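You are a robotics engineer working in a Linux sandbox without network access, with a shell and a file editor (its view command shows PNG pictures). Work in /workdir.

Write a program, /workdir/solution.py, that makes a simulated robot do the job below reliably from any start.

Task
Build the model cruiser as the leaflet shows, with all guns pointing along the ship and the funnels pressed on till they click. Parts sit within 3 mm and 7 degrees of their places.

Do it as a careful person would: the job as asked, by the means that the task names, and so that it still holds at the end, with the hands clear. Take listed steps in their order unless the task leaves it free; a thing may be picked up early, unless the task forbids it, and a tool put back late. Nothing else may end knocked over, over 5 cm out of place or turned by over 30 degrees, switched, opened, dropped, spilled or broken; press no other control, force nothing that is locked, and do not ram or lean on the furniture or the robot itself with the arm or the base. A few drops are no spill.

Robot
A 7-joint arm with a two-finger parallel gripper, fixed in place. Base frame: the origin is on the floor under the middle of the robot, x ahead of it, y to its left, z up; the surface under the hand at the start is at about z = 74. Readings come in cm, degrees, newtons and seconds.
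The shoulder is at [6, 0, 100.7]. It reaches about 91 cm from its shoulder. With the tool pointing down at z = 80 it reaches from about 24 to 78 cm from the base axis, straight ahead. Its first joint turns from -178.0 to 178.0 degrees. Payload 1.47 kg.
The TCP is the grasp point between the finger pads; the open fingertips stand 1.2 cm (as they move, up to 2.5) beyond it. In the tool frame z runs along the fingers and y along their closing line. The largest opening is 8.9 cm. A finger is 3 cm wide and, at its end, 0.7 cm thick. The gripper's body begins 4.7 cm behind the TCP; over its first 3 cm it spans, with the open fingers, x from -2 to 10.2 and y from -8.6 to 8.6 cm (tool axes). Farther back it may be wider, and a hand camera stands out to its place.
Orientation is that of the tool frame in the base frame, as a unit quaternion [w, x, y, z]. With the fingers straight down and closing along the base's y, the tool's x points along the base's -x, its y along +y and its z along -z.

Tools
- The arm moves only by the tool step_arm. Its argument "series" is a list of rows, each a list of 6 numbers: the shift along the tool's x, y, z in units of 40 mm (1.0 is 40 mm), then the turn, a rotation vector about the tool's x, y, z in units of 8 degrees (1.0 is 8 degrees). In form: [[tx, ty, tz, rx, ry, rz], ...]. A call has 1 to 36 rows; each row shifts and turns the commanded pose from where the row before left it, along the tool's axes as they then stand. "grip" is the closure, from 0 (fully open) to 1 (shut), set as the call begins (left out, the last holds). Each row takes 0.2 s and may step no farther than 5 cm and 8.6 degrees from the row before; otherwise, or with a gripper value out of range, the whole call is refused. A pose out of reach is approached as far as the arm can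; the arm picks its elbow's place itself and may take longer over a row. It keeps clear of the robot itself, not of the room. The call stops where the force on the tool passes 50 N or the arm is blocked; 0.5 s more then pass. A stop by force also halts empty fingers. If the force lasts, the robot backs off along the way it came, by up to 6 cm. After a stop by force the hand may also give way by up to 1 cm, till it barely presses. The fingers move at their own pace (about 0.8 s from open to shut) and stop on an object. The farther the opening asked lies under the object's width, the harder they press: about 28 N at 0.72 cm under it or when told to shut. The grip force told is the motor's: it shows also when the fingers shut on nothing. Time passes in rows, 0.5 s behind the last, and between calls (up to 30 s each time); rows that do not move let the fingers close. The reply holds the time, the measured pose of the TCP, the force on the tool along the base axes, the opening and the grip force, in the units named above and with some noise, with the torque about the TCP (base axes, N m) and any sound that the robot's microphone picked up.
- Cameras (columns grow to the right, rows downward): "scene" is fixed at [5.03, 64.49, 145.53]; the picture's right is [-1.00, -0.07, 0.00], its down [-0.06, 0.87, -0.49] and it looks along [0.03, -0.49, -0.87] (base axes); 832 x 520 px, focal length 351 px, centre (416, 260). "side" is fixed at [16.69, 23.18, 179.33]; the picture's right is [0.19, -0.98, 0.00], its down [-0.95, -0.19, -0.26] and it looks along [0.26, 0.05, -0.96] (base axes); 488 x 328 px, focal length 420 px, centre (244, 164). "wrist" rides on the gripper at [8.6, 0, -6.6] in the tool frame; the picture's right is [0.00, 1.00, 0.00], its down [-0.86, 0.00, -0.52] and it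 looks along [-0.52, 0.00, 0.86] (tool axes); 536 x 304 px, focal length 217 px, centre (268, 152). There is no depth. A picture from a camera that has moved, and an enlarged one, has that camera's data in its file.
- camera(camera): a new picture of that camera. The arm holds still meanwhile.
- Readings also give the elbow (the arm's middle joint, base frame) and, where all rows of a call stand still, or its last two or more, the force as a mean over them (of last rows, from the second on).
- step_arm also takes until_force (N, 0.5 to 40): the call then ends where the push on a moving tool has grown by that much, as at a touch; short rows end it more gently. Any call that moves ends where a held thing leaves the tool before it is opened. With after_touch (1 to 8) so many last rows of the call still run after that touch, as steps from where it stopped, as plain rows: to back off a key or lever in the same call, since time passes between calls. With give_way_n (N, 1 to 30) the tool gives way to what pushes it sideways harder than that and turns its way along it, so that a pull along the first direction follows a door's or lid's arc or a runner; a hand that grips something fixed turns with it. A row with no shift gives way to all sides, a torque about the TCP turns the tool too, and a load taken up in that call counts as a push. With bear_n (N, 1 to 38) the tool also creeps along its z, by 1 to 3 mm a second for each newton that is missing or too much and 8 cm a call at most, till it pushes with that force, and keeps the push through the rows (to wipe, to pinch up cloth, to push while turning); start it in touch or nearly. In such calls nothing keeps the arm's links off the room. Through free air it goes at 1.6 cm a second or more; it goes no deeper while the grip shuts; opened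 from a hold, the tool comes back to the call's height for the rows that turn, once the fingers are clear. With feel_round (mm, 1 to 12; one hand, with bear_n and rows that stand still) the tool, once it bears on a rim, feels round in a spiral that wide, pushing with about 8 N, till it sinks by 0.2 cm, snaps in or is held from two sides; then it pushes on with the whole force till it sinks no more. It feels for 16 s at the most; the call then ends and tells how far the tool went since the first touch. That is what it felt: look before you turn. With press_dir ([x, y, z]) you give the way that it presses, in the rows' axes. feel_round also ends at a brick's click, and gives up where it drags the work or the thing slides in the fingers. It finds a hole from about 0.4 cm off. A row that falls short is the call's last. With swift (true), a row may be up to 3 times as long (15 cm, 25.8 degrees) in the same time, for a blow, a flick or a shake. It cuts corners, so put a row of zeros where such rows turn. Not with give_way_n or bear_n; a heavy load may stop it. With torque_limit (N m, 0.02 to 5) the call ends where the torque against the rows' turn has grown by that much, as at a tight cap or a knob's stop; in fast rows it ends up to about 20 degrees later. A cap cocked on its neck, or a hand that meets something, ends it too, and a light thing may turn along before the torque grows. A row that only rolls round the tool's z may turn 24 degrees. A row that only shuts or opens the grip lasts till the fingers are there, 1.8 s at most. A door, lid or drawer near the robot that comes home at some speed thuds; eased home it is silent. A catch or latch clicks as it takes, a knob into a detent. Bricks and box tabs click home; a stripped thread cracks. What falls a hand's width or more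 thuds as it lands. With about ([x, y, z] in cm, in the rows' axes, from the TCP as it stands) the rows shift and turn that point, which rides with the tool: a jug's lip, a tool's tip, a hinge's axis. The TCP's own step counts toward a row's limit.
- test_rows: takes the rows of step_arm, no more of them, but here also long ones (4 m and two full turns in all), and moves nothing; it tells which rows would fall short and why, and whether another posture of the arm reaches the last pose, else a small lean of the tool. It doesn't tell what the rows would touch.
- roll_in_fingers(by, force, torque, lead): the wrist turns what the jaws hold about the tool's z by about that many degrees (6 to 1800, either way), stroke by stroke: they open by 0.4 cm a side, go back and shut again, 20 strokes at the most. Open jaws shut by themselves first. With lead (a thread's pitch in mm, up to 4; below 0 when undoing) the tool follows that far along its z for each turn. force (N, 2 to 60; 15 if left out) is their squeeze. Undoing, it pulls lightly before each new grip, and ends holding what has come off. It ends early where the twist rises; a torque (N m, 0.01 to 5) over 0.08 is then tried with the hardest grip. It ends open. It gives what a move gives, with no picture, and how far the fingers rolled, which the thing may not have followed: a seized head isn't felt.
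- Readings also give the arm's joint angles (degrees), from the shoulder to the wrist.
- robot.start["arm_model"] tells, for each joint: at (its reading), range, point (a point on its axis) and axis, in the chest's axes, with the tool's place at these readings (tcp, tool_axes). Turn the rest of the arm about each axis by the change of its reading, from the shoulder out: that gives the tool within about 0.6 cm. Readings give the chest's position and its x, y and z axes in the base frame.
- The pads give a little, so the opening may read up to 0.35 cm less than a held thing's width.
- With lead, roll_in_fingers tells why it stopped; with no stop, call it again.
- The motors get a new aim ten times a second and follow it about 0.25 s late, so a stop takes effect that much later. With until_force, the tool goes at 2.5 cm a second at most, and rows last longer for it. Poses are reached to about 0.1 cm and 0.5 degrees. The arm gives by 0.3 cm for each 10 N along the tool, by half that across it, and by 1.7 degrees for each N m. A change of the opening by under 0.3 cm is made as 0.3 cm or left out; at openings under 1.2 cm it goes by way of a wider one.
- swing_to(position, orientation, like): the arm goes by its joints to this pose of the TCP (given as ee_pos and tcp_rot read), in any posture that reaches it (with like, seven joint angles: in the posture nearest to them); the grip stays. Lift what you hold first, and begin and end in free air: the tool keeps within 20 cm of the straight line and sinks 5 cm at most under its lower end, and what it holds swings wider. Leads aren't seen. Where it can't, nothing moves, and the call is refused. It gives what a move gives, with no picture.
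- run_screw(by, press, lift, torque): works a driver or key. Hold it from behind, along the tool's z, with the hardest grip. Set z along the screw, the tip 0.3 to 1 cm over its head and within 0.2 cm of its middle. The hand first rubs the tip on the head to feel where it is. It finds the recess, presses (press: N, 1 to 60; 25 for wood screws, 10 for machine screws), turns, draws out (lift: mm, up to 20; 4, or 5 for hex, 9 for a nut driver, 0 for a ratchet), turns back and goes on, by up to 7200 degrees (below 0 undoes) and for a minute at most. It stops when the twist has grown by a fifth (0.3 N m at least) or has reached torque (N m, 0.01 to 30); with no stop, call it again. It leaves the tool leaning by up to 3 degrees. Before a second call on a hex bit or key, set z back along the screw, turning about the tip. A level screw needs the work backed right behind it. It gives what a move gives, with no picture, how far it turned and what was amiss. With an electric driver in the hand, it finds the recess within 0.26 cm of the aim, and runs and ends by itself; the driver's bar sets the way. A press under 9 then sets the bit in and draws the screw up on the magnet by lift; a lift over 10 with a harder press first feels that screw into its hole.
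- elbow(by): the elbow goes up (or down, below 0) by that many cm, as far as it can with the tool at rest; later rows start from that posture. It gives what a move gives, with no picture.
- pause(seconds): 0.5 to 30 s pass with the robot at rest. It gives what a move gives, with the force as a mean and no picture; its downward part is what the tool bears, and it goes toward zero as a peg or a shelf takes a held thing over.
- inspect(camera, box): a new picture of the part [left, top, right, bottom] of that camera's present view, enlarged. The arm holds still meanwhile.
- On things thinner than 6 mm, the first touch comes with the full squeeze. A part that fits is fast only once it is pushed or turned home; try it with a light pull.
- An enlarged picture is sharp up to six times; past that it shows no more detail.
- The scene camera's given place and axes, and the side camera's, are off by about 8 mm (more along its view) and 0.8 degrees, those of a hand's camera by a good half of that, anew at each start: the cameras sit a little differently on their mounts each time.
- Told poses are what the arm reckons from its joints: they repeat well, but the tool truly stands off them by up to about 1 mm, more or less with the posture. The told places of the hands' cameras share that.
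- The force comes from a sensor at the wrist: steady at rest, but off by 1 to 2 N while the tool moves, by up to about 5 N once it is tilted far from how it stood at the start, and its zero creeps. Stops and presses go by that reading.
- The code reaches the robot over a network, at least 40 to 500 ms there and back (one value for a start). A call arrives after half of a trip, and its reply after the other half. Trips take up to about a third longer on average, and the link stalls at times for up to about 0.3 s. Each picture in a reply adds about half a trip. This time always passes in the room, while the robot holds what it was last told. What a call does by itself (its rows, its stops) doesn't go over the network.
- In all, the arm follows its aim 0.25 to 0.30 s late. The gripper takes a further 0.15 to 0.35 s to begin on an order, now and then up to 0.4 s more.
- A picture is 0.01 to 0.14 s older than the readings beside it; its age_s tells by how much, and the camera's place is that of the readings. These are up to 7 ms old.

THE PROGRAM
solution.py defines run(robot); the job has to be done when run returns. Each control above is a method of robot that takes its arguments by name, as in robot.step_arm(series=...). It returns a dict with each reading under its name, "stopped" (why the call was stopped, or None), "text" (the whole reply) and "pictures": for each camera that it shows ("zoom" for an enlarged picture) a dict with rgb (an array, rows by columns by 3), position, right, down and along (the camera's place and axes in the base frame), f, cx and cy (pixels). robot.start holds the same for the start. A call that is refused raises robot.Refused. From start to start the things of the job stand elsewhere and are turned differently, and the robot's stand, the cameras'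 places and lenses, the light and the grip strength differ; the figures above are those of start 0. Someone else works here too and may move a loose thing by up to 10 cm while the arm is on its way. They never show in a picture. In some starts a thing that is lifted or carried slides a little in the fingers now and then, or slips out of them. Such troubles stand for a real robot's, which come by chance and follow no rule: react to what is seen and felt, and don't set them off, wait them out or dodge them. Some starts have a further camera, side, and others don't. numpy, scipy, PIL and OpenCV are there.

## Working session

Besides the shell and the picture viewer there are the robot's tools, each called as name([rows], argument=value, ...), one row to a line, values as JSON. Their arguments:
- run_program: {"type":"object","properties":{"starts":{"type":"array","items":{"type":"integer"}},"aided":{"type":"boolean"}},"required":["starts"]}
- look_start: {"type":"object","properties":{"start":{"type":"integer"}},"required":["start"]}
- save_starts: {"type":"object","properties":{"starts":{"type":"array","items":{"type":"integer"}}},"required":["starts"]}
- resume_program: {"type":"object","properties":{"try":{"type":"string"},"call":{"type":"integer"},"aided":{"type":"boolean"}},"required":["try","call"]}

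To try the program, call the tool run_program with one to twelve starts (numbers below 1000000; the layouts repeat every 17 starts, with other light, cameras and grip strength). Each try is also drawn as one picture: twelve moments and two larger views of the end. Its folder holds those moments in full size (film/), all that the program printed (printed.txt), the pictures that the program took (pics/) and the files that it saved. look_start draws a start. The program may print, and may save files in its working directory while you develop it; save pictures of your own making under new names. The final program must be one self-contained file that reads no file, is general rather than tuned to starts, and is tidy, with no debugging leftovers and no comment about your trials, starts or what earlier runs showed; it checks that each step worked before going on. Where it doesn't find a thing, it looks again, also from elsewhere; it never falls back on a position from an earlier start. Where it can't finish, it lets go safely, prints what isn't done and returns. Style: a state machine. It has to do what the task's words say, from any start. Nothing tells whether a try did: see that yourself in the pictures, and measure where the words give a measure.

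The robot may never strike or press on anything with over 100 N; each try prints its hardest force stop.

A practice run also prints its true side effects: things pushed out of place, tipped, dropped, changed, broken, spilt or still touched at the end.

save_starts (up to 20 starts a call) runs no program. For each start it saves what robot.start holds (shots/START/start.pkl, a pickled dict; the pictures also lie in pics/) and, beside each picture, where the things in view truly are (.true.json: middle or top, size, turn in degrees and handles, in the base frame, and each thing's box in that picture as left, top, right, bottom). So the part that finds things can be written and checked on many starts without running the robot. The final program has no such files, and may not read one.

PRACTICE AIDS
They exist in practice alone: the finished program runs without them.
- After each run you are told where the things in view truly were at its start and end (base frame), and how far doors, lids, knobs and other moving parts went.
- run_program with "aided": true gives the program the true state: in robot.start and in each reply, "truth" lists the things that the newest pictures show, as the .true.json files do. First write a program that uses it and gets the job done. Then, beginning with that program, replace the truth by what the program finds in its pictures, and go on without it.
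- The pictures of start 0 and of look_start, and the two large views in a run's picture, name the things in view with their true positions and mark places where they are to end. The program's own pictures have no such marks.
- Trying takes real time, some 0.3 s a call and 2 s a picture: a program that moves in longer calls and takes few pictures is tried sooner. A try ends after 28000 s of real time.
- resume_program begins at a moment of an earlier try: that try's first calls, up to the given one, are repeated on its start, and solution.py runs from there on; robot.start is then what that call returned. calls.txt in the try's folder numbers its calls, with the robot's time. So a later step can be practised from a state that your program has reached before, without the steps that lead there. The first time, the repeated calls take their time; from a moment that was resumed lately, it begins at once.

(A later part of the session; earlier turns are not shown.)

```bash
cd /workdir; cat dev/models.py dev/bench.py
```

```text
# ---------------------------------------------------------------- the kit
# A part's frame has its origin in the middle of its foot, z up and x toward the stern.

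TABLE = 74.0
DECK = 7.0  # above the table

# Where the pads may close: the closing line's heading, its middle (x, y), the width there,
# the range of z that they may touch, and how much worse it is than the plainest grip.
# A rough grip is given in a frame of its own, and touches the part skew cm to either side of its line.
Grip = collections.namedtuple('Grip', 'heading middle width span cost skew frame', defaults=(0.0, np.eye(4)))

# The paints as logarithms against white: least and most lightness, red over green, blue over green.
# They hold for a top; a wall looks darker and warmer by WALL_SHADE. Of a hole, only the lightness counts.
PAINTS = {'white': (-0.7, 0.3, 0.03, -0.05), 'cream': (-0.8, 0.2, 0.11, -0.13), 'grey': (-1.3, -0.25, 0.07, 0.02),
          'wood': (-1.25, -0.2, 0.28, -0.37), 'yellow': (-1.35, -0.1, 0.36, -0.84), 'red': (-1.8, -0.5, 0.62, -0.38),
          'black': (-4.0, -1.15, 0.08, -0.06), 'hole': (-4.0, -1.2, 0.0, 0.0)}
WALL_SHADE = np.array([-0.9, -0.5, 0.07, -0.1])


class Kind:
    """A sort of thing.

    folds: in how many turns about z it looks the same; lead: the height of what it goes onto;
    sides: the headings of the sides on which it can lie.
    """

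    def __init__(self, name, shape, grips=(), folds=1, lead=0.0, sides=(0,)):
        self.name, self.shape, self.grips, self.folds, self.lead, self.sides = name, shape, grips, folds, lead, sides


def oval(a, b):
    points = circle(1.0, 16).round(9)
    return np.sign(points) * np.abs(points) ** 0.8 * (a, b)


def stud(a, b, low, high, chamfer, place=None):
    return Solid([(rectangle(a, b), 0), (rectangle(a, b), low), (rectangle(a - chamfer, b - chamfer), high)],
                 place, 'grey')


def peg(x, y, z=0.0):
    return lathe([(0.24, 0), (0.24, 0.4), (0.125, 0.6)], pose((x, y, z)), 'grey', 12)


def hole(outline):
    return mark(outline, 0, facing=-1, paint='hole')


def all_round(width, span):
    return [Grip(a, (0, 0), width, span, 0.0) for a in range(0, 180, 15)]


def turret(name, a, b, height, guns, gun_height, mantlet, muzzle, slants):
    body = oval(a, b)
    solids = [prism(body, 0, height, paint='grey')]
    for y in guns:
        gun = pose((0, y, gun_height), turn((0, 1, 0), -88))
        solids += [lathe([(0.3, a - 0.1), (0.24, mantlet)], gun, n=12),
                   lathe([(0.18, mantlet), (0.125, muzzle)], gun, n=12),
                   lathe([(0.21, 0), (0.21, 0.16)], pose((0.2, y, height)), 'grey', 12)]
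    grips = [Grip(90, (0, 0), 2 * b, (0, height), 0.0),
             Grip(0, ((a - muzzle) / 2, 0), a + muzzle, (gun_height - 0.3, height), 5.0)]
    for slant, cost in slants:
        width = np.ptp(body @ (math.sin(slant * DEG), math.cos(slant * DEG)))
        grips += [Grip(90 + side * slant, (0, 0), width, (0, height), cost) for side in (-1, 1)]
    return Kind(name, Shape(solids, [hole(circle(0.28, 12))]), grips, 1, 0.6, (0, 90, 270))


def lifeboat():
    quarter = [(2.66, 0), (2.13, 0.4), (1.46, 0.625), (0.71, 0.758)]
    rim = mirrored(quarter + [(0, 0.795)] + [(-x, y) for x, y in quarter[::-1]])
    solids = [prism(rim * (0.98, 0.985), 0, 1.08, paint='red'),
              Solid([(rim * (0.99, 1), 1.08), (rim, 1.19), (rim * (0.76, 0.06), 1.5)], paint='cream')]
    grips = [Grip(90, (0, 0), 1.6, (0, 1.2), 0.0), Grip(0, (0, 0), 5.3, (0, 1.2), 3.0)]
    return Kind('lifeboat', Shape(solids, [hole(rectangle(0.95, 0.25))]), grips, 2, 0.4, (90,))


def deckhouse():
    def outline(inset):
        end = [(11.17 - inset, 0.55 - 0.3 * inset), (10.79 - 0.7 * inset, 1.25 - 0.65 * inset),
               (10.19 - 0.45 * inset, 1.94 - inset)]
        return mirrored(end + [(-x, y) for x, y in end[::-1]])

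    solids = [prism(outline(0), 0, 2.19, paint='white', top='wood'), stud(0.7, 0.8, 0.35, 0.5, 0.1, pose((-8.6, 0, 2.19))),
              prism(rectangle(0.76, 0.9), 0, 0.56, pose((9.65, 0, 2.19)))]
    solids += [lathe([(0.69, 0), (0.69, 0.44), (0.58, 0.6)], pose((x, 0, 2.19)), 'grey') for x in FUNNEL_SEATS]
    grips = [Grip(90, (x, 0), 3.88, (0, 2.19), abs(x)) for x in (0, -4.7, 4.7)]
    grips += [Grip(0, (x + 2.25, 0), 5.88, (2.25, 2.7), 4.0) for x in FUNNEL_SEATS[:2]]  # across two funnel stubs
    marks = [mark(outline(0.138), 2.19)] + [hole(circle(0.28, 12) + (x, 0)) for x in (-7, 8.5)]
    return Kind('deckhouse', Shape(solids, marks, 0.2), grips, 1, 0.6, (90, 270))


def bridge():
    def outline(inset):
        return mirrored([(1.6 - inset, 2.6 - inset), (-0.4 + 0.42 * inset, 2.6 - inset),
                         (-1.9 + inset, 1.0 - 0.42 * inset)])

    solids = [prism(outline(0), 0, 1.59, paint='white', top='wood'), stud(0.4, 0.7, 0.35, 0.5, 0.1, pose((0, 0, 1.59)))]
    grips = [Grip(0, (-0.15, 0), 3.5, (0, 1.59), 0.0), Grip(90, (0.4, 0), 5.2, (0, 1.59), 0.3)]
    marks = [mark(outline(0.138), 1.59), mark(rectangle(0.73, 0.83), 0, facing=-1)]
    return Kind('bridge', Shape(solids, marks), grips, 1, 0.5, (0, 90, 137, 180, 223, 270))


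def wheelhouse():
    solids = [prism(rectangle(1.0, 1.3), 0, 1.6, paint='red'),
              prism(rectangle(1.08, 1.38), 1.6, 1.7, paint='white')]
    grips = [Grip(0, (0, 0), 2.14, (0, 1.7), 0.0), Grip(90, (0, 0), 2.74, (0, 1.7), 0.2)]
    return Kind('wheelhouse', Shape(solids, [hole(rectangle(0.43, 0.73))]), grips, 2, 0.5, (0, 90))


def funnel():
    solids = [lathe([(1.2, 0), (1.2, 4.4)], paint='yellow', n=32),
              lathe([(1.24, 4.4), (1.24, 5.4)], paint='black', n=32)]
    marks = [mark(circle(0.73), 0, facing=-1), mark(circle(1.04), 5.4)]
    return Kind('funnel', Shape(solids, marks), all_round(2.4, (1.8, 4.0)), 24, 0.6)


def mast():
    solids = [lathe([(0.24, 0), (0.345, 0.2), (0.345, 8.2)], paint='yellow', n=16),
              lathe([(0.19, 8.2), (0.19, 11.6), (0.07, 12.2)], paint='black', n=16)]
    return Kind('mast', Shape(solids), all_round(0.69, (5.8, 8.2)), 24, 1.6)


def lookout_tub():
    solids = [lathe([(0.77, 0), (1.1, 0.22), (1.1, 1.23)], paint='white')]
    marks = [mark(circle(0.235, 12), 1.0, paint='hole'), hole(circle(0.235, 12))]
    return Kind('lookout tub', Shape(solids, marks), all_round(2.15, (0.22, 1.23)), 24, 4.0)


def hull():
    half = [(25.1, 0), (24.9, 0.55), (24.5, 1.02), (24, 1.43), (23, 2.02), (22, 2.47), (21, 2.82), (20, 3.13),
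            (18, 3.58), (16, 3.91), (14, 4.15), (12, 4.33), (8, 4.53), (4, 4.61), (0, 4.62), (-4, 4.6),
            (-8, 4.47), (-10, 4.33), (-12, 4.14), (-14, 3.85), (-16, 3.47), (-18, 2.98), (-20, 2.36),
            (-21, 1.99), (-22, 1.58), (-23, 1.13), (-24, 0.62), (-25.1, 0)]
    solids = [prism(mirrored(half), -DECK, 0, paint='wood', seen=False), box((-20.5, -5.2, -DECK), (21, 5.2, 1 - DECK)),
              peg(-7, 0), peg(8.5, 0)]
    marks = [mark(mirrored(half), 0)]
    for side in (-1, 1):
        solids += [peg(-8, 3.3 * side), peg(8, 3.3 * side), peg(17.6 * side, 0, 0.4),
                   stud(0.9, 0.21, 0.28, 0.4, 0.1, pose((0, 3.4 * side, 0))),
                   lathe([(1.6, 0), (1.6, 0.4)], pose((17.6 * side, 0, 0)), 'white', 32),
                   lathe([(0.7, 0), (0.7, 1.6)], pose((13.1 * side, 0, 0)), 'yellow')]
        marks.append(mark(circle(0.365), 1.6, pose((13.1 * side, 0, 0))))
    return Kind('hull', Shape(solids, marks, 0.25))


def holder():
    solids = [prism(rectangle(2.1, 4.35), 0, 0.3), prism(rectangle(1.8, 4.0), 0.3, 2.5, paint='wood')]
    return Kind('mast holder', Shape(solids, spacing=0.2), folds=2)


FUNNEL_SEATS = (-3.5, 1.0, 5.5)
FUNNEL_LYING = 1.125  # the height of its axis
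MAST_HOLES = (pose((0, -2.4, 0.4)), pose((0, 2.4, 0.4)))
SMALL_TURRET = turret('small turret', 1.1, 0.95, 1.45, [0], 0.85, 1.5, 3.2, [(28, 1.5)])
TWIN_TURRET = turret('twin turret', 1.9, 1.5, 1.67, [-0.55, 0.55], 0.96, 2.3, 5.19, [(26, 2.5)])
LIFEBOAT, DECKHOUSE, BRIDGE, WHEELHOUSE = lifeboat(), deckhouse(), bridge(), wheelhouse()
FUNNEL, MAST, TUB, HULL, HOLDER = funnel(), mast(), lookout_tub(), hull(), holder()
KINDS = (SMALL_TURRET, LIFEBOAT, TWIN_TURRET, DECKHOUSE, BRIDGE, WHEELHOUSE, FUNNEL, MAST, TUB, HOLDER)

# The leaflet's steps: each seat is a kind of part, the seat or hull that it stands on, and where.
Seat = collections.namedtuple('Seat', 'name kind base offset')
SEATS = [
    Seat('fore small turret, port', SMALL_TURRET, 'hull', flat(-8, -3.3, 0)),
    Seat('fore small turret, starboard', SMALL_TURRET, 'hull', flat(-8, 3.3, 0)),
    Seat('aft small turret, port', SMALL_TURRET, 'hull', flat(8, -3.3, 0, 180)),
    Seat('aft small turret, starboard', SMALL_TURRET, 'hull', flat(8, 3.3, 0, 180)),
    Seat('port lifeboat', LIFEBOAT, 'hull', flat(0, -3.4, 0)),
    Seat('starboard lifeboat', LIFEBOAT, 'hull', flat(0, 3.4, 0)),
    Seat('fore twin turret', TWIN_TURRET, 'hull', flat(-17.6, 0, 0.4)),
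    Seat('aft twin turret', TWIN_TURRET, 'hull', flat(17.6, 0, 0.4, 180)),
    Seat('deckhouse', DECKHOUSE, 'hull', flat(0, 0, 0)),
    Seat('bridge', BRIDGE, 'deckhouse', flat(-8.6, 0, 2.19)),
    Seat('wheelhouse', WHEELHOUSE, 'bridge', flat(0, 0, 1.59)),
    Seat('fore funnel', FUNNEL, 'deckhouse', flat(FUNNEL_SEATS[0], 0, 2.19)),
    Seat('middle funnel', FUNNEL, 'deckhouse', flat(FUNNEL_SEATS[1], 0, 2.19)),
    Seat('aft funnel', FUNNEL, 'deckhouse', flat(FUNNEL_SEATS[2], 0, 2.19)),
    Seat('fore mast', MAST, 'hull', flat(-13.1, 0, 0)),
    Seat('aft mast', MAST, 'hull', flat(13.1, 0, 0)),
    Seat('fore lookout tub', TUB, 'fore mast', flat(0, 0, 8.2)),
    Seat('aft lookout tub', TUB, 'aft mast', flat(0, 0, 8.2)),
]


# ---------------------------------------------------------------- the bench

SWELL = 0.015  # how much fatter or thinner than they are things may look
ROOM, SWING = 1.5, 2.4  # kept round the hand on its way: empty, and with a part that may slide in it


def play(sideways, up, tilt, twist):
    """How far a thing may be off its supposed pose, in cm and degrees, as the spread of a fit."""
    return sideways, sideways, up, tilt, tilt, twist


class Thing:
    """Something on the table; a part that has been put in its place knows its seat."""

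    def __init__(self, kind, place):
        self.kind, self.shape, self.place, self.seat = kind, kind.shape, place, None
        self.may_wait = False  # whether it is known that it need not be fetched before its turn
        self.shoved = False  # whether it has been moved out of another part's way
        self.shunned = []  # the hand's orientations on it that have not worked

    @property
    def middle(self):
        return apply(self.place, self.shape.middle)


def obstacle(place, *solids):
    return Thing(Kind('obstacle', Shape(solids)), place)


class Bench:
    """The things as they were last seen, and the room that they leave for the arm."""

    def __init__(self, things=(), white=None):
        self.things, self.white = list(things), white

    def without(self, *things):
        return Bench((t for t in self.things if t not in things), self.white)

    def plus(self, *things):
        return Bench(self.things + list(things), self.white)

    def of_kind(self, kind):
        return [t for t in self.things if t.kind is kind]

    @property
    def hull(self):
        return self.of_kind(HULL)[0]

    def gap(self, shape, place, within):
        """The distance of a placed shape from the nearest thing, as far as it is under within."""
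        local = apply(inv(place), np.reshape([t.middle for t in self.things], (-1, 3)))
        apart = np.linalg.norm(local - local.clip(shape.low, shape.high), axis=1) - [t.shape.radius for t in self.things]
        for k in np.argsort(apart):
            if within <= 0 or apart[k] > within:
                break
            within = gap_between(shape, place, self.things[k].shape, self.things[k].place, within)
        return within

    def bedding(self, thing):
        """The gap between a thing's edges and what is nearest to them; below 0 if it is sunk into something."""
        points = apply(thing.place, thing.shape.cloud)
        near = [t for t in self.things if t.kind.name != 'obstacle'
                and np.linalg.norm(t.middle - thing.middle) < t.shape.radius + thing.shape.radius + 2]
        return min([points[:, 2].min() - TABLE] + [t.shape.gap(apply(inv(t.place), points), 2.0) for t in near])

    def overlaps(self, thing):
        """Whether another loose part or a part of the ship already takes up this thing's room."""
        core = apply(thing.place, (thing.shape.cloud + thing.shape.middle) / 2)
        return any(t.shape.gap(apply(inv(t.place), core), 0.1) < -0.05 for t in self.things
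                   if t.kind.grips or t.kind is HOLDER and thing.kind is not MAST)

    def clearance(self, tool, opening, load=None, within=ROOM):
        """The least gap round the hand and its load (a shape and its pose in the hand)."""
        for shape, place in [(hand(opening), tool)] + ([(load[0], tool @ load[1])] if load else []):
            within = self.gap(shape, place, min(within, apply(place, shape.corners)[:, 2].min() - TABLE))
        return within

    def arm_clear(self, tools):
        """Whether the wrist and the forearm keep off the table and all things, for each tool pose."""
        arm = Posture(tools)
        shares = np.linspace(0, 0.8, 7)[:, None, None]
        balls = np.concatenate([[arm.flange], arm.wrist + shares * (arm.elbow - arm.wrist)])
        lowest = balls[..., 2].min(0) - LINK_RADIUS
        clear = lowest > TABLE + 2
        for thing in self.things:
            if thing.middle[2] + thing.shape.radius > lowest.min():
                local = apply(inv(thing.place), balls.reshape(-1, 3))
                gaps = np.min([solid.gap(local) for solid in thing.shape.solids], 0)
                clear &= gaps.reshape(len(balls), -1).min(0) > LINK_RADIUS
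        return clear

    def route(self, start, goal, opening, load=None):
        """Tool poses from one polar pose to another: up, across as low as is safe, and down."""
        def clear(poses, margin):
            return not poses or (self.arm_clear(poses).all() and
                                 all(self.clearance(T, opening, load, margin) >= margin for T in poses))

        ends = [self.clearance(from_polar(end), opening, load) for end in (start, goal)]
        if ends[1] <= 0:
            return None
        short = np.abs(goal - start) @ (1, 1, 0, 0.2, 0.2, 0.2) < 5
        rooms = [min(0.8 * min(ends), ROOM)] if short else [SWING, ROOM] if load else [ROOM]
        for room, lift in itertools.product(rooms, (0, 1.5, 3, 5, 7.5, 10, 13, 17, 22, 28)):
            for inward in (0, 8) if lift > 3 else (0,):
                high = np.array([start, goal]) - (0, inward, 0, 0, 0, 0)
                high[:, 2] = max(start[2], goal[2]) + lift
                high = drawn_in(high)
                legs = joined(start, high[0]), joined(*high), joined(high[1], goal)
                margins = min(0.8 * ends[0] - 0.05, 0.6), room, min(0.8 * ends[1], 0.6)
                if all(clear(legs[k], margins[k]) for k in (1, 2, 0)):
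                    return legs[0] + legs[1] + legs[2]
        return None

    def in_view(self, thing, tool, opening):
        """The share of a thing's edges that the hand's camera would have in sight from a tool pose."""
        camera = tool @ CAMERA
        points = thing.shape.points[thing.shape.visible(apply(inv(thing.place), camera[:3, 3]))]
        points = apply(thing.place, points[::1 + len(points) // 60])
        seen = apply(inv(camera), points)
        shown = (np.abs(seen[:, :2]) < seen[:, 2:] * (1.15, 0.66)).all(1)
        for shape, place in [(hand(opening, False), tool)] + [(t.shape, t.place) for t in self.things if t is not thing]:
            shown &= ~shape.hides(apply(inv(place), camera[:3, 3]), apply(inv(place), points))
        return shown.mean()

    def viewpoint(self, point, distance, twist, lean, opening=WIDEST, thing=None):
        """A free tool pose whose camera looks at the point, as near to this twist and lean as may be."""
        poses, costs = [], []
        for a, b in itertools.product(range(-165, 166, 15), (-15, 0, 10, 20, 30)):
            T = hand_pose((0, 0, 0), heading(point - SHOULDER) + 180 + a, b)
            camera = T @ CAMERA
            poses.append(shifted(T, point - distance * unit(camera[:3, 2] - 0.15 * camera[:3, 1]) - camera[:3, 3]))
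            costs.append(abs(a - twist) / 30 + abs(b - lean) / 10)
        costs = costs + Posture(poses).strain + np.where(self.arm_clear(poses), 0, np.inf)
        for share, k in itertools.product((0.7, 0.35), np.argsort(costs)[:np.isfinite(costs).sum()]):
            if (not thing or self.in_view(thing, poses[k], opening) > share) and self.clearance(poses[k], opening) >= ROOM:
                return poses[k]
        return None

    def likeness(self, thing, views):
        """How well, from 0 to 1, the colours where a thing would show agree with its paints."""
        agreements, weights = [0.7], [8.0]
        for view in views if self.white is not None else ():
            for paint, colour, area, upward in view.paints(thing, self.things):
                (red, green, blue), wall = np.log(colour / self.white), min(1.2 * (1 - upward), 1)
                least, most, redness, blueness = PAINTS[paint] + wall * WALL_SHADE
                light = (red + green + blue) / 3
                off = np.array([light - np.clip(light, least, most), red - green - redness, blue - green - blueness])
                off /= np.array([0.2, 0.15, 0.19]) * (1 + 0.4 * wall)
                agreements.append(math.exp(-0.5 * np.sum(off[:1 if paint == 'hole' else 3] ** 2)))
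                weights.append(math.sqrt(area) * (2.2 - wall))
        return float(np.average(agreements, weights=weights))

    def fit(self, thing, views, spread, reaches, fitter=surest_fit, frame=None):
        """Fits a thing to the views. The fit has its place, and a score that counts its colours too."""
        fit = self.fit_together([thing], views, pose(thing.middle) if frame is None else frame, spread, reaches, fitter)
        fit.place = fit.change @ thing.place
        fit.thing = Thing(thing.kind, fit.place)
        fit.score = fit.match * (0.4 + 0.6 * self.without(thing).likeness(fit.thing, views))
        return fit

    def fit_together(self, things, views, frame, spread, reaches, fitter=surest_fit):
        """Fits things to the views as one body that shifts and turns in a frame. The fit has the change of its pose."""
        sightings = [view.sighting(t.shape, t.place, self.without(t).things) for view in views for t in things]

        def model(values):
            change = frame @ nudge(values[:6]) @ inv(frame)
            changes = {view: inv(view.camera) @ change @ view.camera for view in views}
            return [Sighting(s.view, s.shape, changes[s.view] @ s.place, s.blockers, values[6]) for s in sightings]

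        fit = fitter(model, spread + (SWELL,), reaches)
        fit.change = frame @ nudge(fit.values[:6]) @ inv(frame)
        return fit
```

```bash
cd /workdir; cat dev/geom.py dev/kin.py; cat /tmp/tp.py
```

```text
# ---------------------------------------------------------------- geometry

DEG = math.pi / 180
UP = np.array([0.0, 0.0, 1.0])


def unit(v):
    v = np.asarray(v, float)
    return v / (np.linalg.norm(v, axis=-1, keepdims=True) + 1e-12)


def turn(axis, degrees):
    return Rotation.from_rotvec(unit(axis) * degrees * DEG).as_matrix()


def pose(position=(0, 0, 0), rotation=None):
    T = np.eye(4)
    T[:3, 3] = position
    if rotation is not None:
        T[:3, :3] = rotation
    return T


def flat(x, y, z, yaw=0.0):
    return pose((x, y, z), turn(UP, yaw))


def inv(T):
    return pose(-T[:3, :3].T @ T[:3, 3], T[:3, :3].T)


def apply(T, points):
    return np.asarray(points, float) @ T[:3, :3].T + T[:3, 3]


def shifted(T, by):
    return pose(T[:3, 3] + by, T[:3, :3])


def nudge(six):
    """The pose for a shift (cm) and a rotation vector (degrees)."""
    return pose(six[:3], Rotation.from_rotvec(np.asarray(six[3:]) * DEG).as_matrix())


def moved(T, pivot, six):
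    """A pose turned about a point and then shifted, both in the outer frame's axes."""
    return shifted(nudge(six) @ shifted(T, -pivot), pivot)


def six_of(T):
    return np.r_[T[:3, 3], Rotation.from_matrix(T[:3, :3]).as_rotvec() / DEG]


def heading(v):
    return math.atan2(v[1], v[0]) / DEG


def angle(a, b):
    return math.acos(float(np.clip(unit(a) @ unit(b), -1, 1))) / DEG


def wrap(degrees):
    return (degrees + 180.0) % 360.0 - 180.0


def circle(r, n=24):
    a = np.arange(n) * 2 * math.pi / n
    return np.c_[r * np.cos(a), r * np.sin(a)]


def rectangle(a, b):
    return np.array([(a, -b), (a, b), (-a, b), (-a, -b)], float)


def mirrored(half):
    """A closed outline from its half with y >= 0, given from +x to -x."""
    return np.array(list(half) + [(x, -y) for x, y in half[::-1] if y > 0], float)


# A painted piece of surface: points on it, and for each its outward normal times the area that it stands for.
Patch = collections.namedtuple('Patch', 'paint points faces')
# A figure on a face: its edges, and its inside as a patch.
Mark = collections.namedtuple('Mark', 'edges patch')


def level_patch(paint, ring, facing, place, shares=(0.55, 0.8)):
    middle = ring.mean(0)
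    points = np.concatenate([middle + share * (ring - middle) for share in shares])
    area = np.linalg.norm(np.cross(ring, np.roll(ring, -1, axis=0)).sum(0)) / 2
    return Patch(paint, apply(place, points), np.tile(place[:3, 2] * facing * area / len(points), (len(points), 1)))


class Solid:
    """A convex body made of outlines stacked along z, with its edges and face planes; its top may differ in paint."""

    def __init__(self, layers, place=None, paint=None, seen=True, top=None):
        rings = np.array([np.c_[xy, np.full(len(xy), z)] for xy, z in layers])
        after = np.roll(rings, -1, axis=1)
        side = unit(np.cross(after[1:] - rings[:-1], rings[1:] - after[:-1]))
        cap = np.broadcast_to(UP, (1,) + side.shape[1:])
        level = np.concatenate([-cap, side, cap])
        edges = [np.stack([rings, after, level[:-1], level[1:]], 2),
                 np.stack([rings[:-1], rings[1:], side, np.roll(side, 1, axis=1)], 2)]
        edges = np.concatenate([e.reshape(-1, 4, 3) for e in edges])
        normals = np.concatenate([side.reshape(-1, 3), [-UP, UP]])
        place = np.eye(4) if place is None else place
        self.edges = edges @ place[:3, :3].T
        self.edges[:, :2] += place[:3, 3]
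        self.corners = apply(place, rings.reshape(-1, 3))
        self.normals = normals @ place[:3, :3].T
        self.offsets = (self.corners @ self.normals.T).max(0)
        self.low, self.high = self.corners.min(0), self.corners.max(0)
        self.seen = seen
        walls = np.concatenate([((1 - up) * (share * rings + (1 - share) * after)[:-1]
                                 + up * (share * rings + (1 - share) * after)[1:]).reshape(-1, 3)
                                for share, up in ((0.2, 0.3), (0.5, 0.7), (0.8, 0.3))])
        faces = np.tile(np.cross(after[1:] - rings[:-1], rings[1:] - after[:-1]).reshape(-1, 3) / 6, (3, 1))
        self.patches = [Patch(paint, apply(place, walls), faces @ place[:3, :3].T),
                        level_patch(paint, rings[0], -1, place), level_patch(top or paint, rings[-1], 1, place)]

    def gap(self, points):
        """A lower bound of the distance to each point, below 0 inside."""
        return (points @ self.normals.T - self.offsets).max(1)

    def hides(self, eye, points):
        ray = eye - points
        near, far = (self.low - 0.01 - points) / (ray + 1e-9), (self.high + 0.01 - points) / (ray + 1e-9)
        maybe = np.minimum(near, far).max(1).clip(0) < np.maximum(near, far).min(1).clip(None, 1)
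        if maybe.any():
            rate = ray[maybe] @ self.normals.T + 1e-9
            t = (self.offsets - 0.012 - points[maybe] @ self.normals.T) / rate
            maybe[maybe] = np.where(rate < 0, t, 0).max(1).clip(0) < np.where(rate > 0, t, 1).min(1).clip(None, 1)
        return maybe


def prism(outline, low, high, place=None, paint=None, seen=True, top=None):
    return Solid([(outline, low), (outline, high)], place, paint, seen, top)


def lathe(profile, place=None, paint=None, n=24, seen=True):
    return Solid([(circle(r, n), z) for r, z in profile], place, paint, seen)


def box(low, high):
    (x0, y0, z0), (x1, y1, z1) = np.minimum(low, high), np.maximum(low, high)
    return prism(np.array([(x1, y0), (x1, y1), (x0, y1), (x0, y0)]), z0, z1, seen=False)


def mark(outline, z, place=np.eye(4), facing=1, paint=None):
    ring = np.c_[outline, np.full(len(outline), z)]
    normal = np.broadcast_to(facing * UP, ring.shape)
    edges = np.stack([ring, np.roll(ring, -1, axis=0), normal, normal], 1) @ place[:3, :3].T
    edges[:, :2] += place[:3, 3]
    return Mark(edges, level_patch(paint, ring, facing, place, (0.3,)))


class Shape:
    """Solids and marks, with points along the edges that a camera can see."""

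    def __init__(self, solids, marks=(), spacing=0.12):
        self.solids = solids
        self.corners = np.concatenate([s.corners for s in solids])
        self.low, self.high = self.corners.min(0), self.corners.max(0)
        self.middle = (self.low + self.high) / 2
        self.radius = np.linalg.norm(self.corners - self.middle, axis=1).max()
        edges = np.concatenate([s.edges for s in solids if s.seen] + [m.edges for m in marks] + [np.zeros((0, 4, 3))])
        self.patches = [p for p in [p for s in solids for p in s.patches] + [m.patch for m in marks] if p.paint]
        run = edges[:, 1] - edges[:, 0]
        counts = np.ceil(np.linalg.norm(run, axis=1) / spacing).astype(int)
        index = np.repeat(np.arange(len(edges)), counts)
        share = (np.arange(len(index)) - (np.cumsum(counts) - counts)[index] + 0.5) / counts[index]
        self.points = edges[index, 0] + run[index] * share[:, None]
        self.tangents = unit(run[index])
        self.lengths = np.linalg.norm(run[index], axis=1) / counts[index]
        self.faces = edges[index, 2:]
        bend = (self.faces[:, 0] * self.faces[:, 1]).sum(1)
        self.sharp = (bend < 0.6) | (bend > 0.999999)
        self.outward = unit(self.faces.sum(1)) * (bend <= 0.999999)[:, None]

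    def cloud(self):
        """Points along all edges, for keeping clear of the shape."""
        edges = np.concatenate([s.edges for s in self.solids])
        counts = 2 + (np.linalg.norm(edges[:, 1] - edges[:, 0], axis=1) / 0.3).astype(int)
        points = np.concatenate([np.linspace(e[0], e[1], n) for e, n in zip(edges, counts)])
        return points[np.unique((points / 0.25).round(), axis=0, return_index=True)[1]]

    def hides(self, eye, points):
        hidden = np.zeros(len(points), bool)
        if (np.linalg.norm(np.cross(unit(points - eye), self.middle - eye), axis=1) < self.radius).any():
            for solid in self.solids:
                hidden |= solid.hides(eye, points)
        return hidden

    def visible(self, eye):
        """Indices of the edge points in sight from eye (in the shape's frame)."""
        front = np.einsum('nkj,nj->nk', self.faces, eye - self.points) > 0
        index = np.flatnonzero((front[:, 0] ^ front[:, 1]) | (front.all(1) & self.sharp))
        return index[~self.hides(eye, self.points[index])] if len(self.solids) > 1 else index

    def gap(self, points, within=2.0):
        """The least distance to the points, as far as it is under within."""
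        least = within
        points = points[((points > self.low - within) & (points < self.high + within)).all(1)]
        for solid in self.solids if len(points) else ():
            near = points[((points > solid.low - least) & (points < solid.high + least)).all(1)] \
                if least > 0 else points[((points > solid.low) & (points < solid.high)).all(1)]
            if len(near):
                least = min(least, solid.gap(near).min())
        return least


def lowest(shape, place):
    return apply(place, shape.corners)[:, 2].min()


def gap_between(a, place_a, b, place_b, within):
    """The distance between two placed shapes, as far as it is under within."""
    T = inv(place_a) @ place_b
    least = a.gap(apply(T, b.cloud), within)
    return b.gap(apply(inv(T), a.cloud), least) if least > 0 else least


# ---------------------------------------------------------------- the arm's build

SHOULDER = np.array([6.0, 0.0, 100.7])
UPPER_ARM, FOREARM = math.hypot(5.25, 29.3), math.hypot(7.75, 34.25)
FOREARM_KINK = math.atan2(7.75, 34.25)
FULL_STRETCH = 64.2
WRIST_OFFSET, HAND_LENGTH = 7.6, 24.68
LINK_RADIUS = 6.0
WIDEST = 8.88
PAD_HALF, PAD_LENGTH = 1.5, 3.9
CAMERA = pose((8.6, 0, -6.6), np.array([[0, -0.8559, -0.5173], [1, 0, 0], [0, -0.5173, 0.8559]]))


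def fingertip(opening):
    """How far the fingertips stand beyond the TCP."""
    return math.sqrt(5.5 ** 2 - (opening / 2 - 0.89) ** 2) - 3.0


@functools.lru_cache(None)
def hand_shape(tenths, whole):
    inner, tip = tenths / 20, fingertip(tenths / 10)
    solids = [Solid([(rectangle(4.0, 5.7), -16), (rectangle(2.3, 5.3), -4.6)], seen=False),
              box((-5.6, -1.7, -7.95), (-2.5, 1.7, -11.8)), box((7.4, -1.8, -6.0), (10.9, 1.8, -10.2)),
              box((3.0, -1.5, -9), (10, 1.5, -13)), lathe([(4.3, -26), (4.3, -16)], n=8, seen=False)] if whole else []
    for side in (-1, 1):
        def slab(half, near, far):
            return rectangle(half, (far - near) / 2) + (0, side * (far + near) / 2)

        link = 0.75 * inner + 5.6
        solids += [prism(slab(PAD_HALF, inner, inner + 0.7), tip - PAD_LENGTH, tip, seen=False),
                   prism(slab(0.85, inner + 0.5, inner + 1.25), tip - 4.0, tip - 0.55, seen=False),
                   Solid([(slab(1.3, inner, link), -5.6), (slab(1.3, inner, link), -4.0),
                          (slab(1.5, inner, inner + 2.0), tip - 3.9)], seen=False)]
    return Shape(solids)


def hand(opening, whole=True):
    """The gripper with its camera, or the fingers alone, in the tool's frame."""
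    return hand_shape(int(round(10 * min(max(opening, 0), WIDEST))), whole)


class Posture:
    """The arm with its elbow up, for a stack of tool poses; strain is infinite where it cannot do it."""

    def __init__(self, poses):
        poses = np.asarray(poses).reshape(-1, 4, 4)
        along = poses[:, :3, 2]
        self.flange = poses[:, :3, 3] - HAND_LENGTH * along
        forearm = unit((self.flange - SHOULDER) * (1, 1, 0))
        for _ in range(8):
            offset = unit(forearm - (forearm * along).sum(1, keepdims=True) * along)
            self.wrist = self.flange - WRIST_OFFSET * offset
            reach = self.wrist - SHOULDER
            out = unit(reach * (1, 1, 0))
            self.stretch = np.linalg.norm(reach, axis=1)
            rise = np.arcsin(reach[:, 2] / self.stretch)
            upper, fore = (np.arccos(((a * a - b * b + self.stretch ** 2) / (2 * a * self.stretch)).clip(-1, 1))
                           for a, b in ((UPPER_ARM, FOREARM), (FOREARM, UPPER_ARM)))
            slope = rise - fore - FOREARM_KINK
            forearm = unit(forearm + out * np.cos(slope)[:, None] + UP * np.sin(slope)[:, None])
        self.elbow = SHOULDER + UPPER_ARM * (out * np.cos(rise + upper)[:, None] + UP * np.sin(rise + upper)[:, None])
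        hinge, pitch = np.cross(UP, out), unit(np.cross(forearm, along))
        shoulder = math.pi / 2 - rise - upper - math.atan2(5.25, 29.3)
        self.joints = np.stack([
            np.arctan2(out[:, 1], out[:, 0]), shoulder, 0 * rise, math.pi / 2 - slope - shoulder,
            np.arctan2((np.cross(hinge, pitch) * forearm).sum(1), (hinge * pitch).sum(1)),
            np.arccos((forearm * along).sum(1).clip(-1, 1)),
            np.arctan2(-(poses[:, :3, 0] * pitch).sum(1), -(poses[:, :3, 1] * pitch).sum(1))], 1) / DEG
        fold, roll, bend, twist = np.abs(self.joints[:, 3:]).T
        self.lean = np.arccos((-along[:, 2]).clip(-1, 1)) / DEG
        limits = [(self.stretch, 61.5, FULL_STRETCH), (fold, 155, 172), (roll, 55, 95), (-bend, -40, -18), (twist, 135, 166)]
        self.strain = sum(np.where(value > most, np.inf, 1.5 * ((value - easy) / (most - easy)).clip(0) ** 2)
                          for value, easy, most in limits)


def hand_pose(position, psi, lean=0.0):
    """The tool pointing down, its camera looking toward the heading psi, tipped camera-up by lean."""
    return pose(position, turn(UP, psi) @ np.diag([-1.0, 1, -1]) @ turn((0, 1, 0), lean))


def polar(T):
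    """A tool pose as bearing, radius, height, lean (two numbers) and twist, all about the shoulder."""
    out = T[:3, 3] - SHOULDER
    bearing = heading(out)
    R = turn(UP, -bearing) @ T[:3, :3]
    lean = unit(np.cross(-UP, R[:, 2])) * angle(-UP, R[:, 2])
    level = Rotation.from_rotvec(-lean * DEG).as_matrix() @ R
    return np.array([bearing, math.hypot(*out[:2]), T[2, 3], lean[0], lean[1], heading(level[:, 0])])


def from_polar(values):
    bearing, radius, height, lean_x, lean_y, twist = values
    about = turn(UP, bearing)
    lean = Rotation.from_rotvec(np.array([lean_x, lean_y, 0]) * DEG).as_matrix()
    return pose(SHOULDER * (1, 1, 0) + about @ (radius, 0, height), about @ lean @ turn(UP, twist) @ np.diag([1.0, -1, -1]))


exec(open('/workdir/dev/replay.py').read())
import sys,random
def log(*a): pass
d=pickle.load(open('/workdir/runs/027_start45/'+sorted(f for f in os.listdir('/workdir/runs/027_start45') if f.startswith('c0'))[4],'rb'))
rng=np.random.default_rng(int(sys.argv[1]))
def builder(d):
    B=Builder.__new__(Builder); B.bench=Bench(things_of(d),d['white']); B.spots=d['spots']; B.tries=collections.Counter(); B.clicked=set(); B.given_up=set(); return B
for name in sys.argv[2].split(','):
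  kind=BYNAME[name]
  for ri,rest in enumerate(rests(kind)):
    if rest[2,2]>.99: continue
    for rep in range(int(sys.argv[3])):
        B=builder(d); b=B.bench
        seat=[s for s in SEATS if s.kind is kind and s.name not in B.built()]
        if not seat: 
            seat=[s for s in SEATS if s.kind is kind]; b.things.remove(B.built()[seat[0].name])
        seat=seat[0]; B.seat=seat
        for s in SEATS[:SEATS.index(seat)]:
            if s.name not in B.built():
                t=B.loose(s.kind)[0]; t.seat=s; t.place=B.seat_place(s)
        for t in B.loose(kind): b.things.remove(t)
        while True:
            p=B.spots[rng.integers(len(B.spots))]; part=Thing(kind,flat(*p,rng.uniform(0,360))@rest)
            if b.gap(kind.shape,part.place,.3)>=.3 and abs(apply(inv(b.hull.place),p)[0])<26 and -25<apply(inv(b.hull.place),p)[1]<0: break
        b.things.append(part); out=[]; t0=time.time(); at=apply(inv(b.hull.place),p)[:2].round()
        for step in range(7):
            plan,final=B.plan_for(seat)
            if not plan: out.append('NONE'); break
            a,c=Posture(plan.pick),Posture(plan.goal@inv(plan.in_hand))
            out.append('%s%s w%.1f %.0f/%.0f->%.0f c%.0f'%('' if plan.thing is part else plan.thing.kind.name+' ','R' if plan.rough else '',plan.width,a.lean[0],c.lean[0],angle(plan.goal[:3,2],UP),plan.cost))
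            if final: break
            plan.thing.place=plan.goal
        print(name,ri,'tilt %.0f'%angle(rest[:3,2],UP),at,'%.0fs'%(time.time()-t0),' | '.join(out),flush=True)
```

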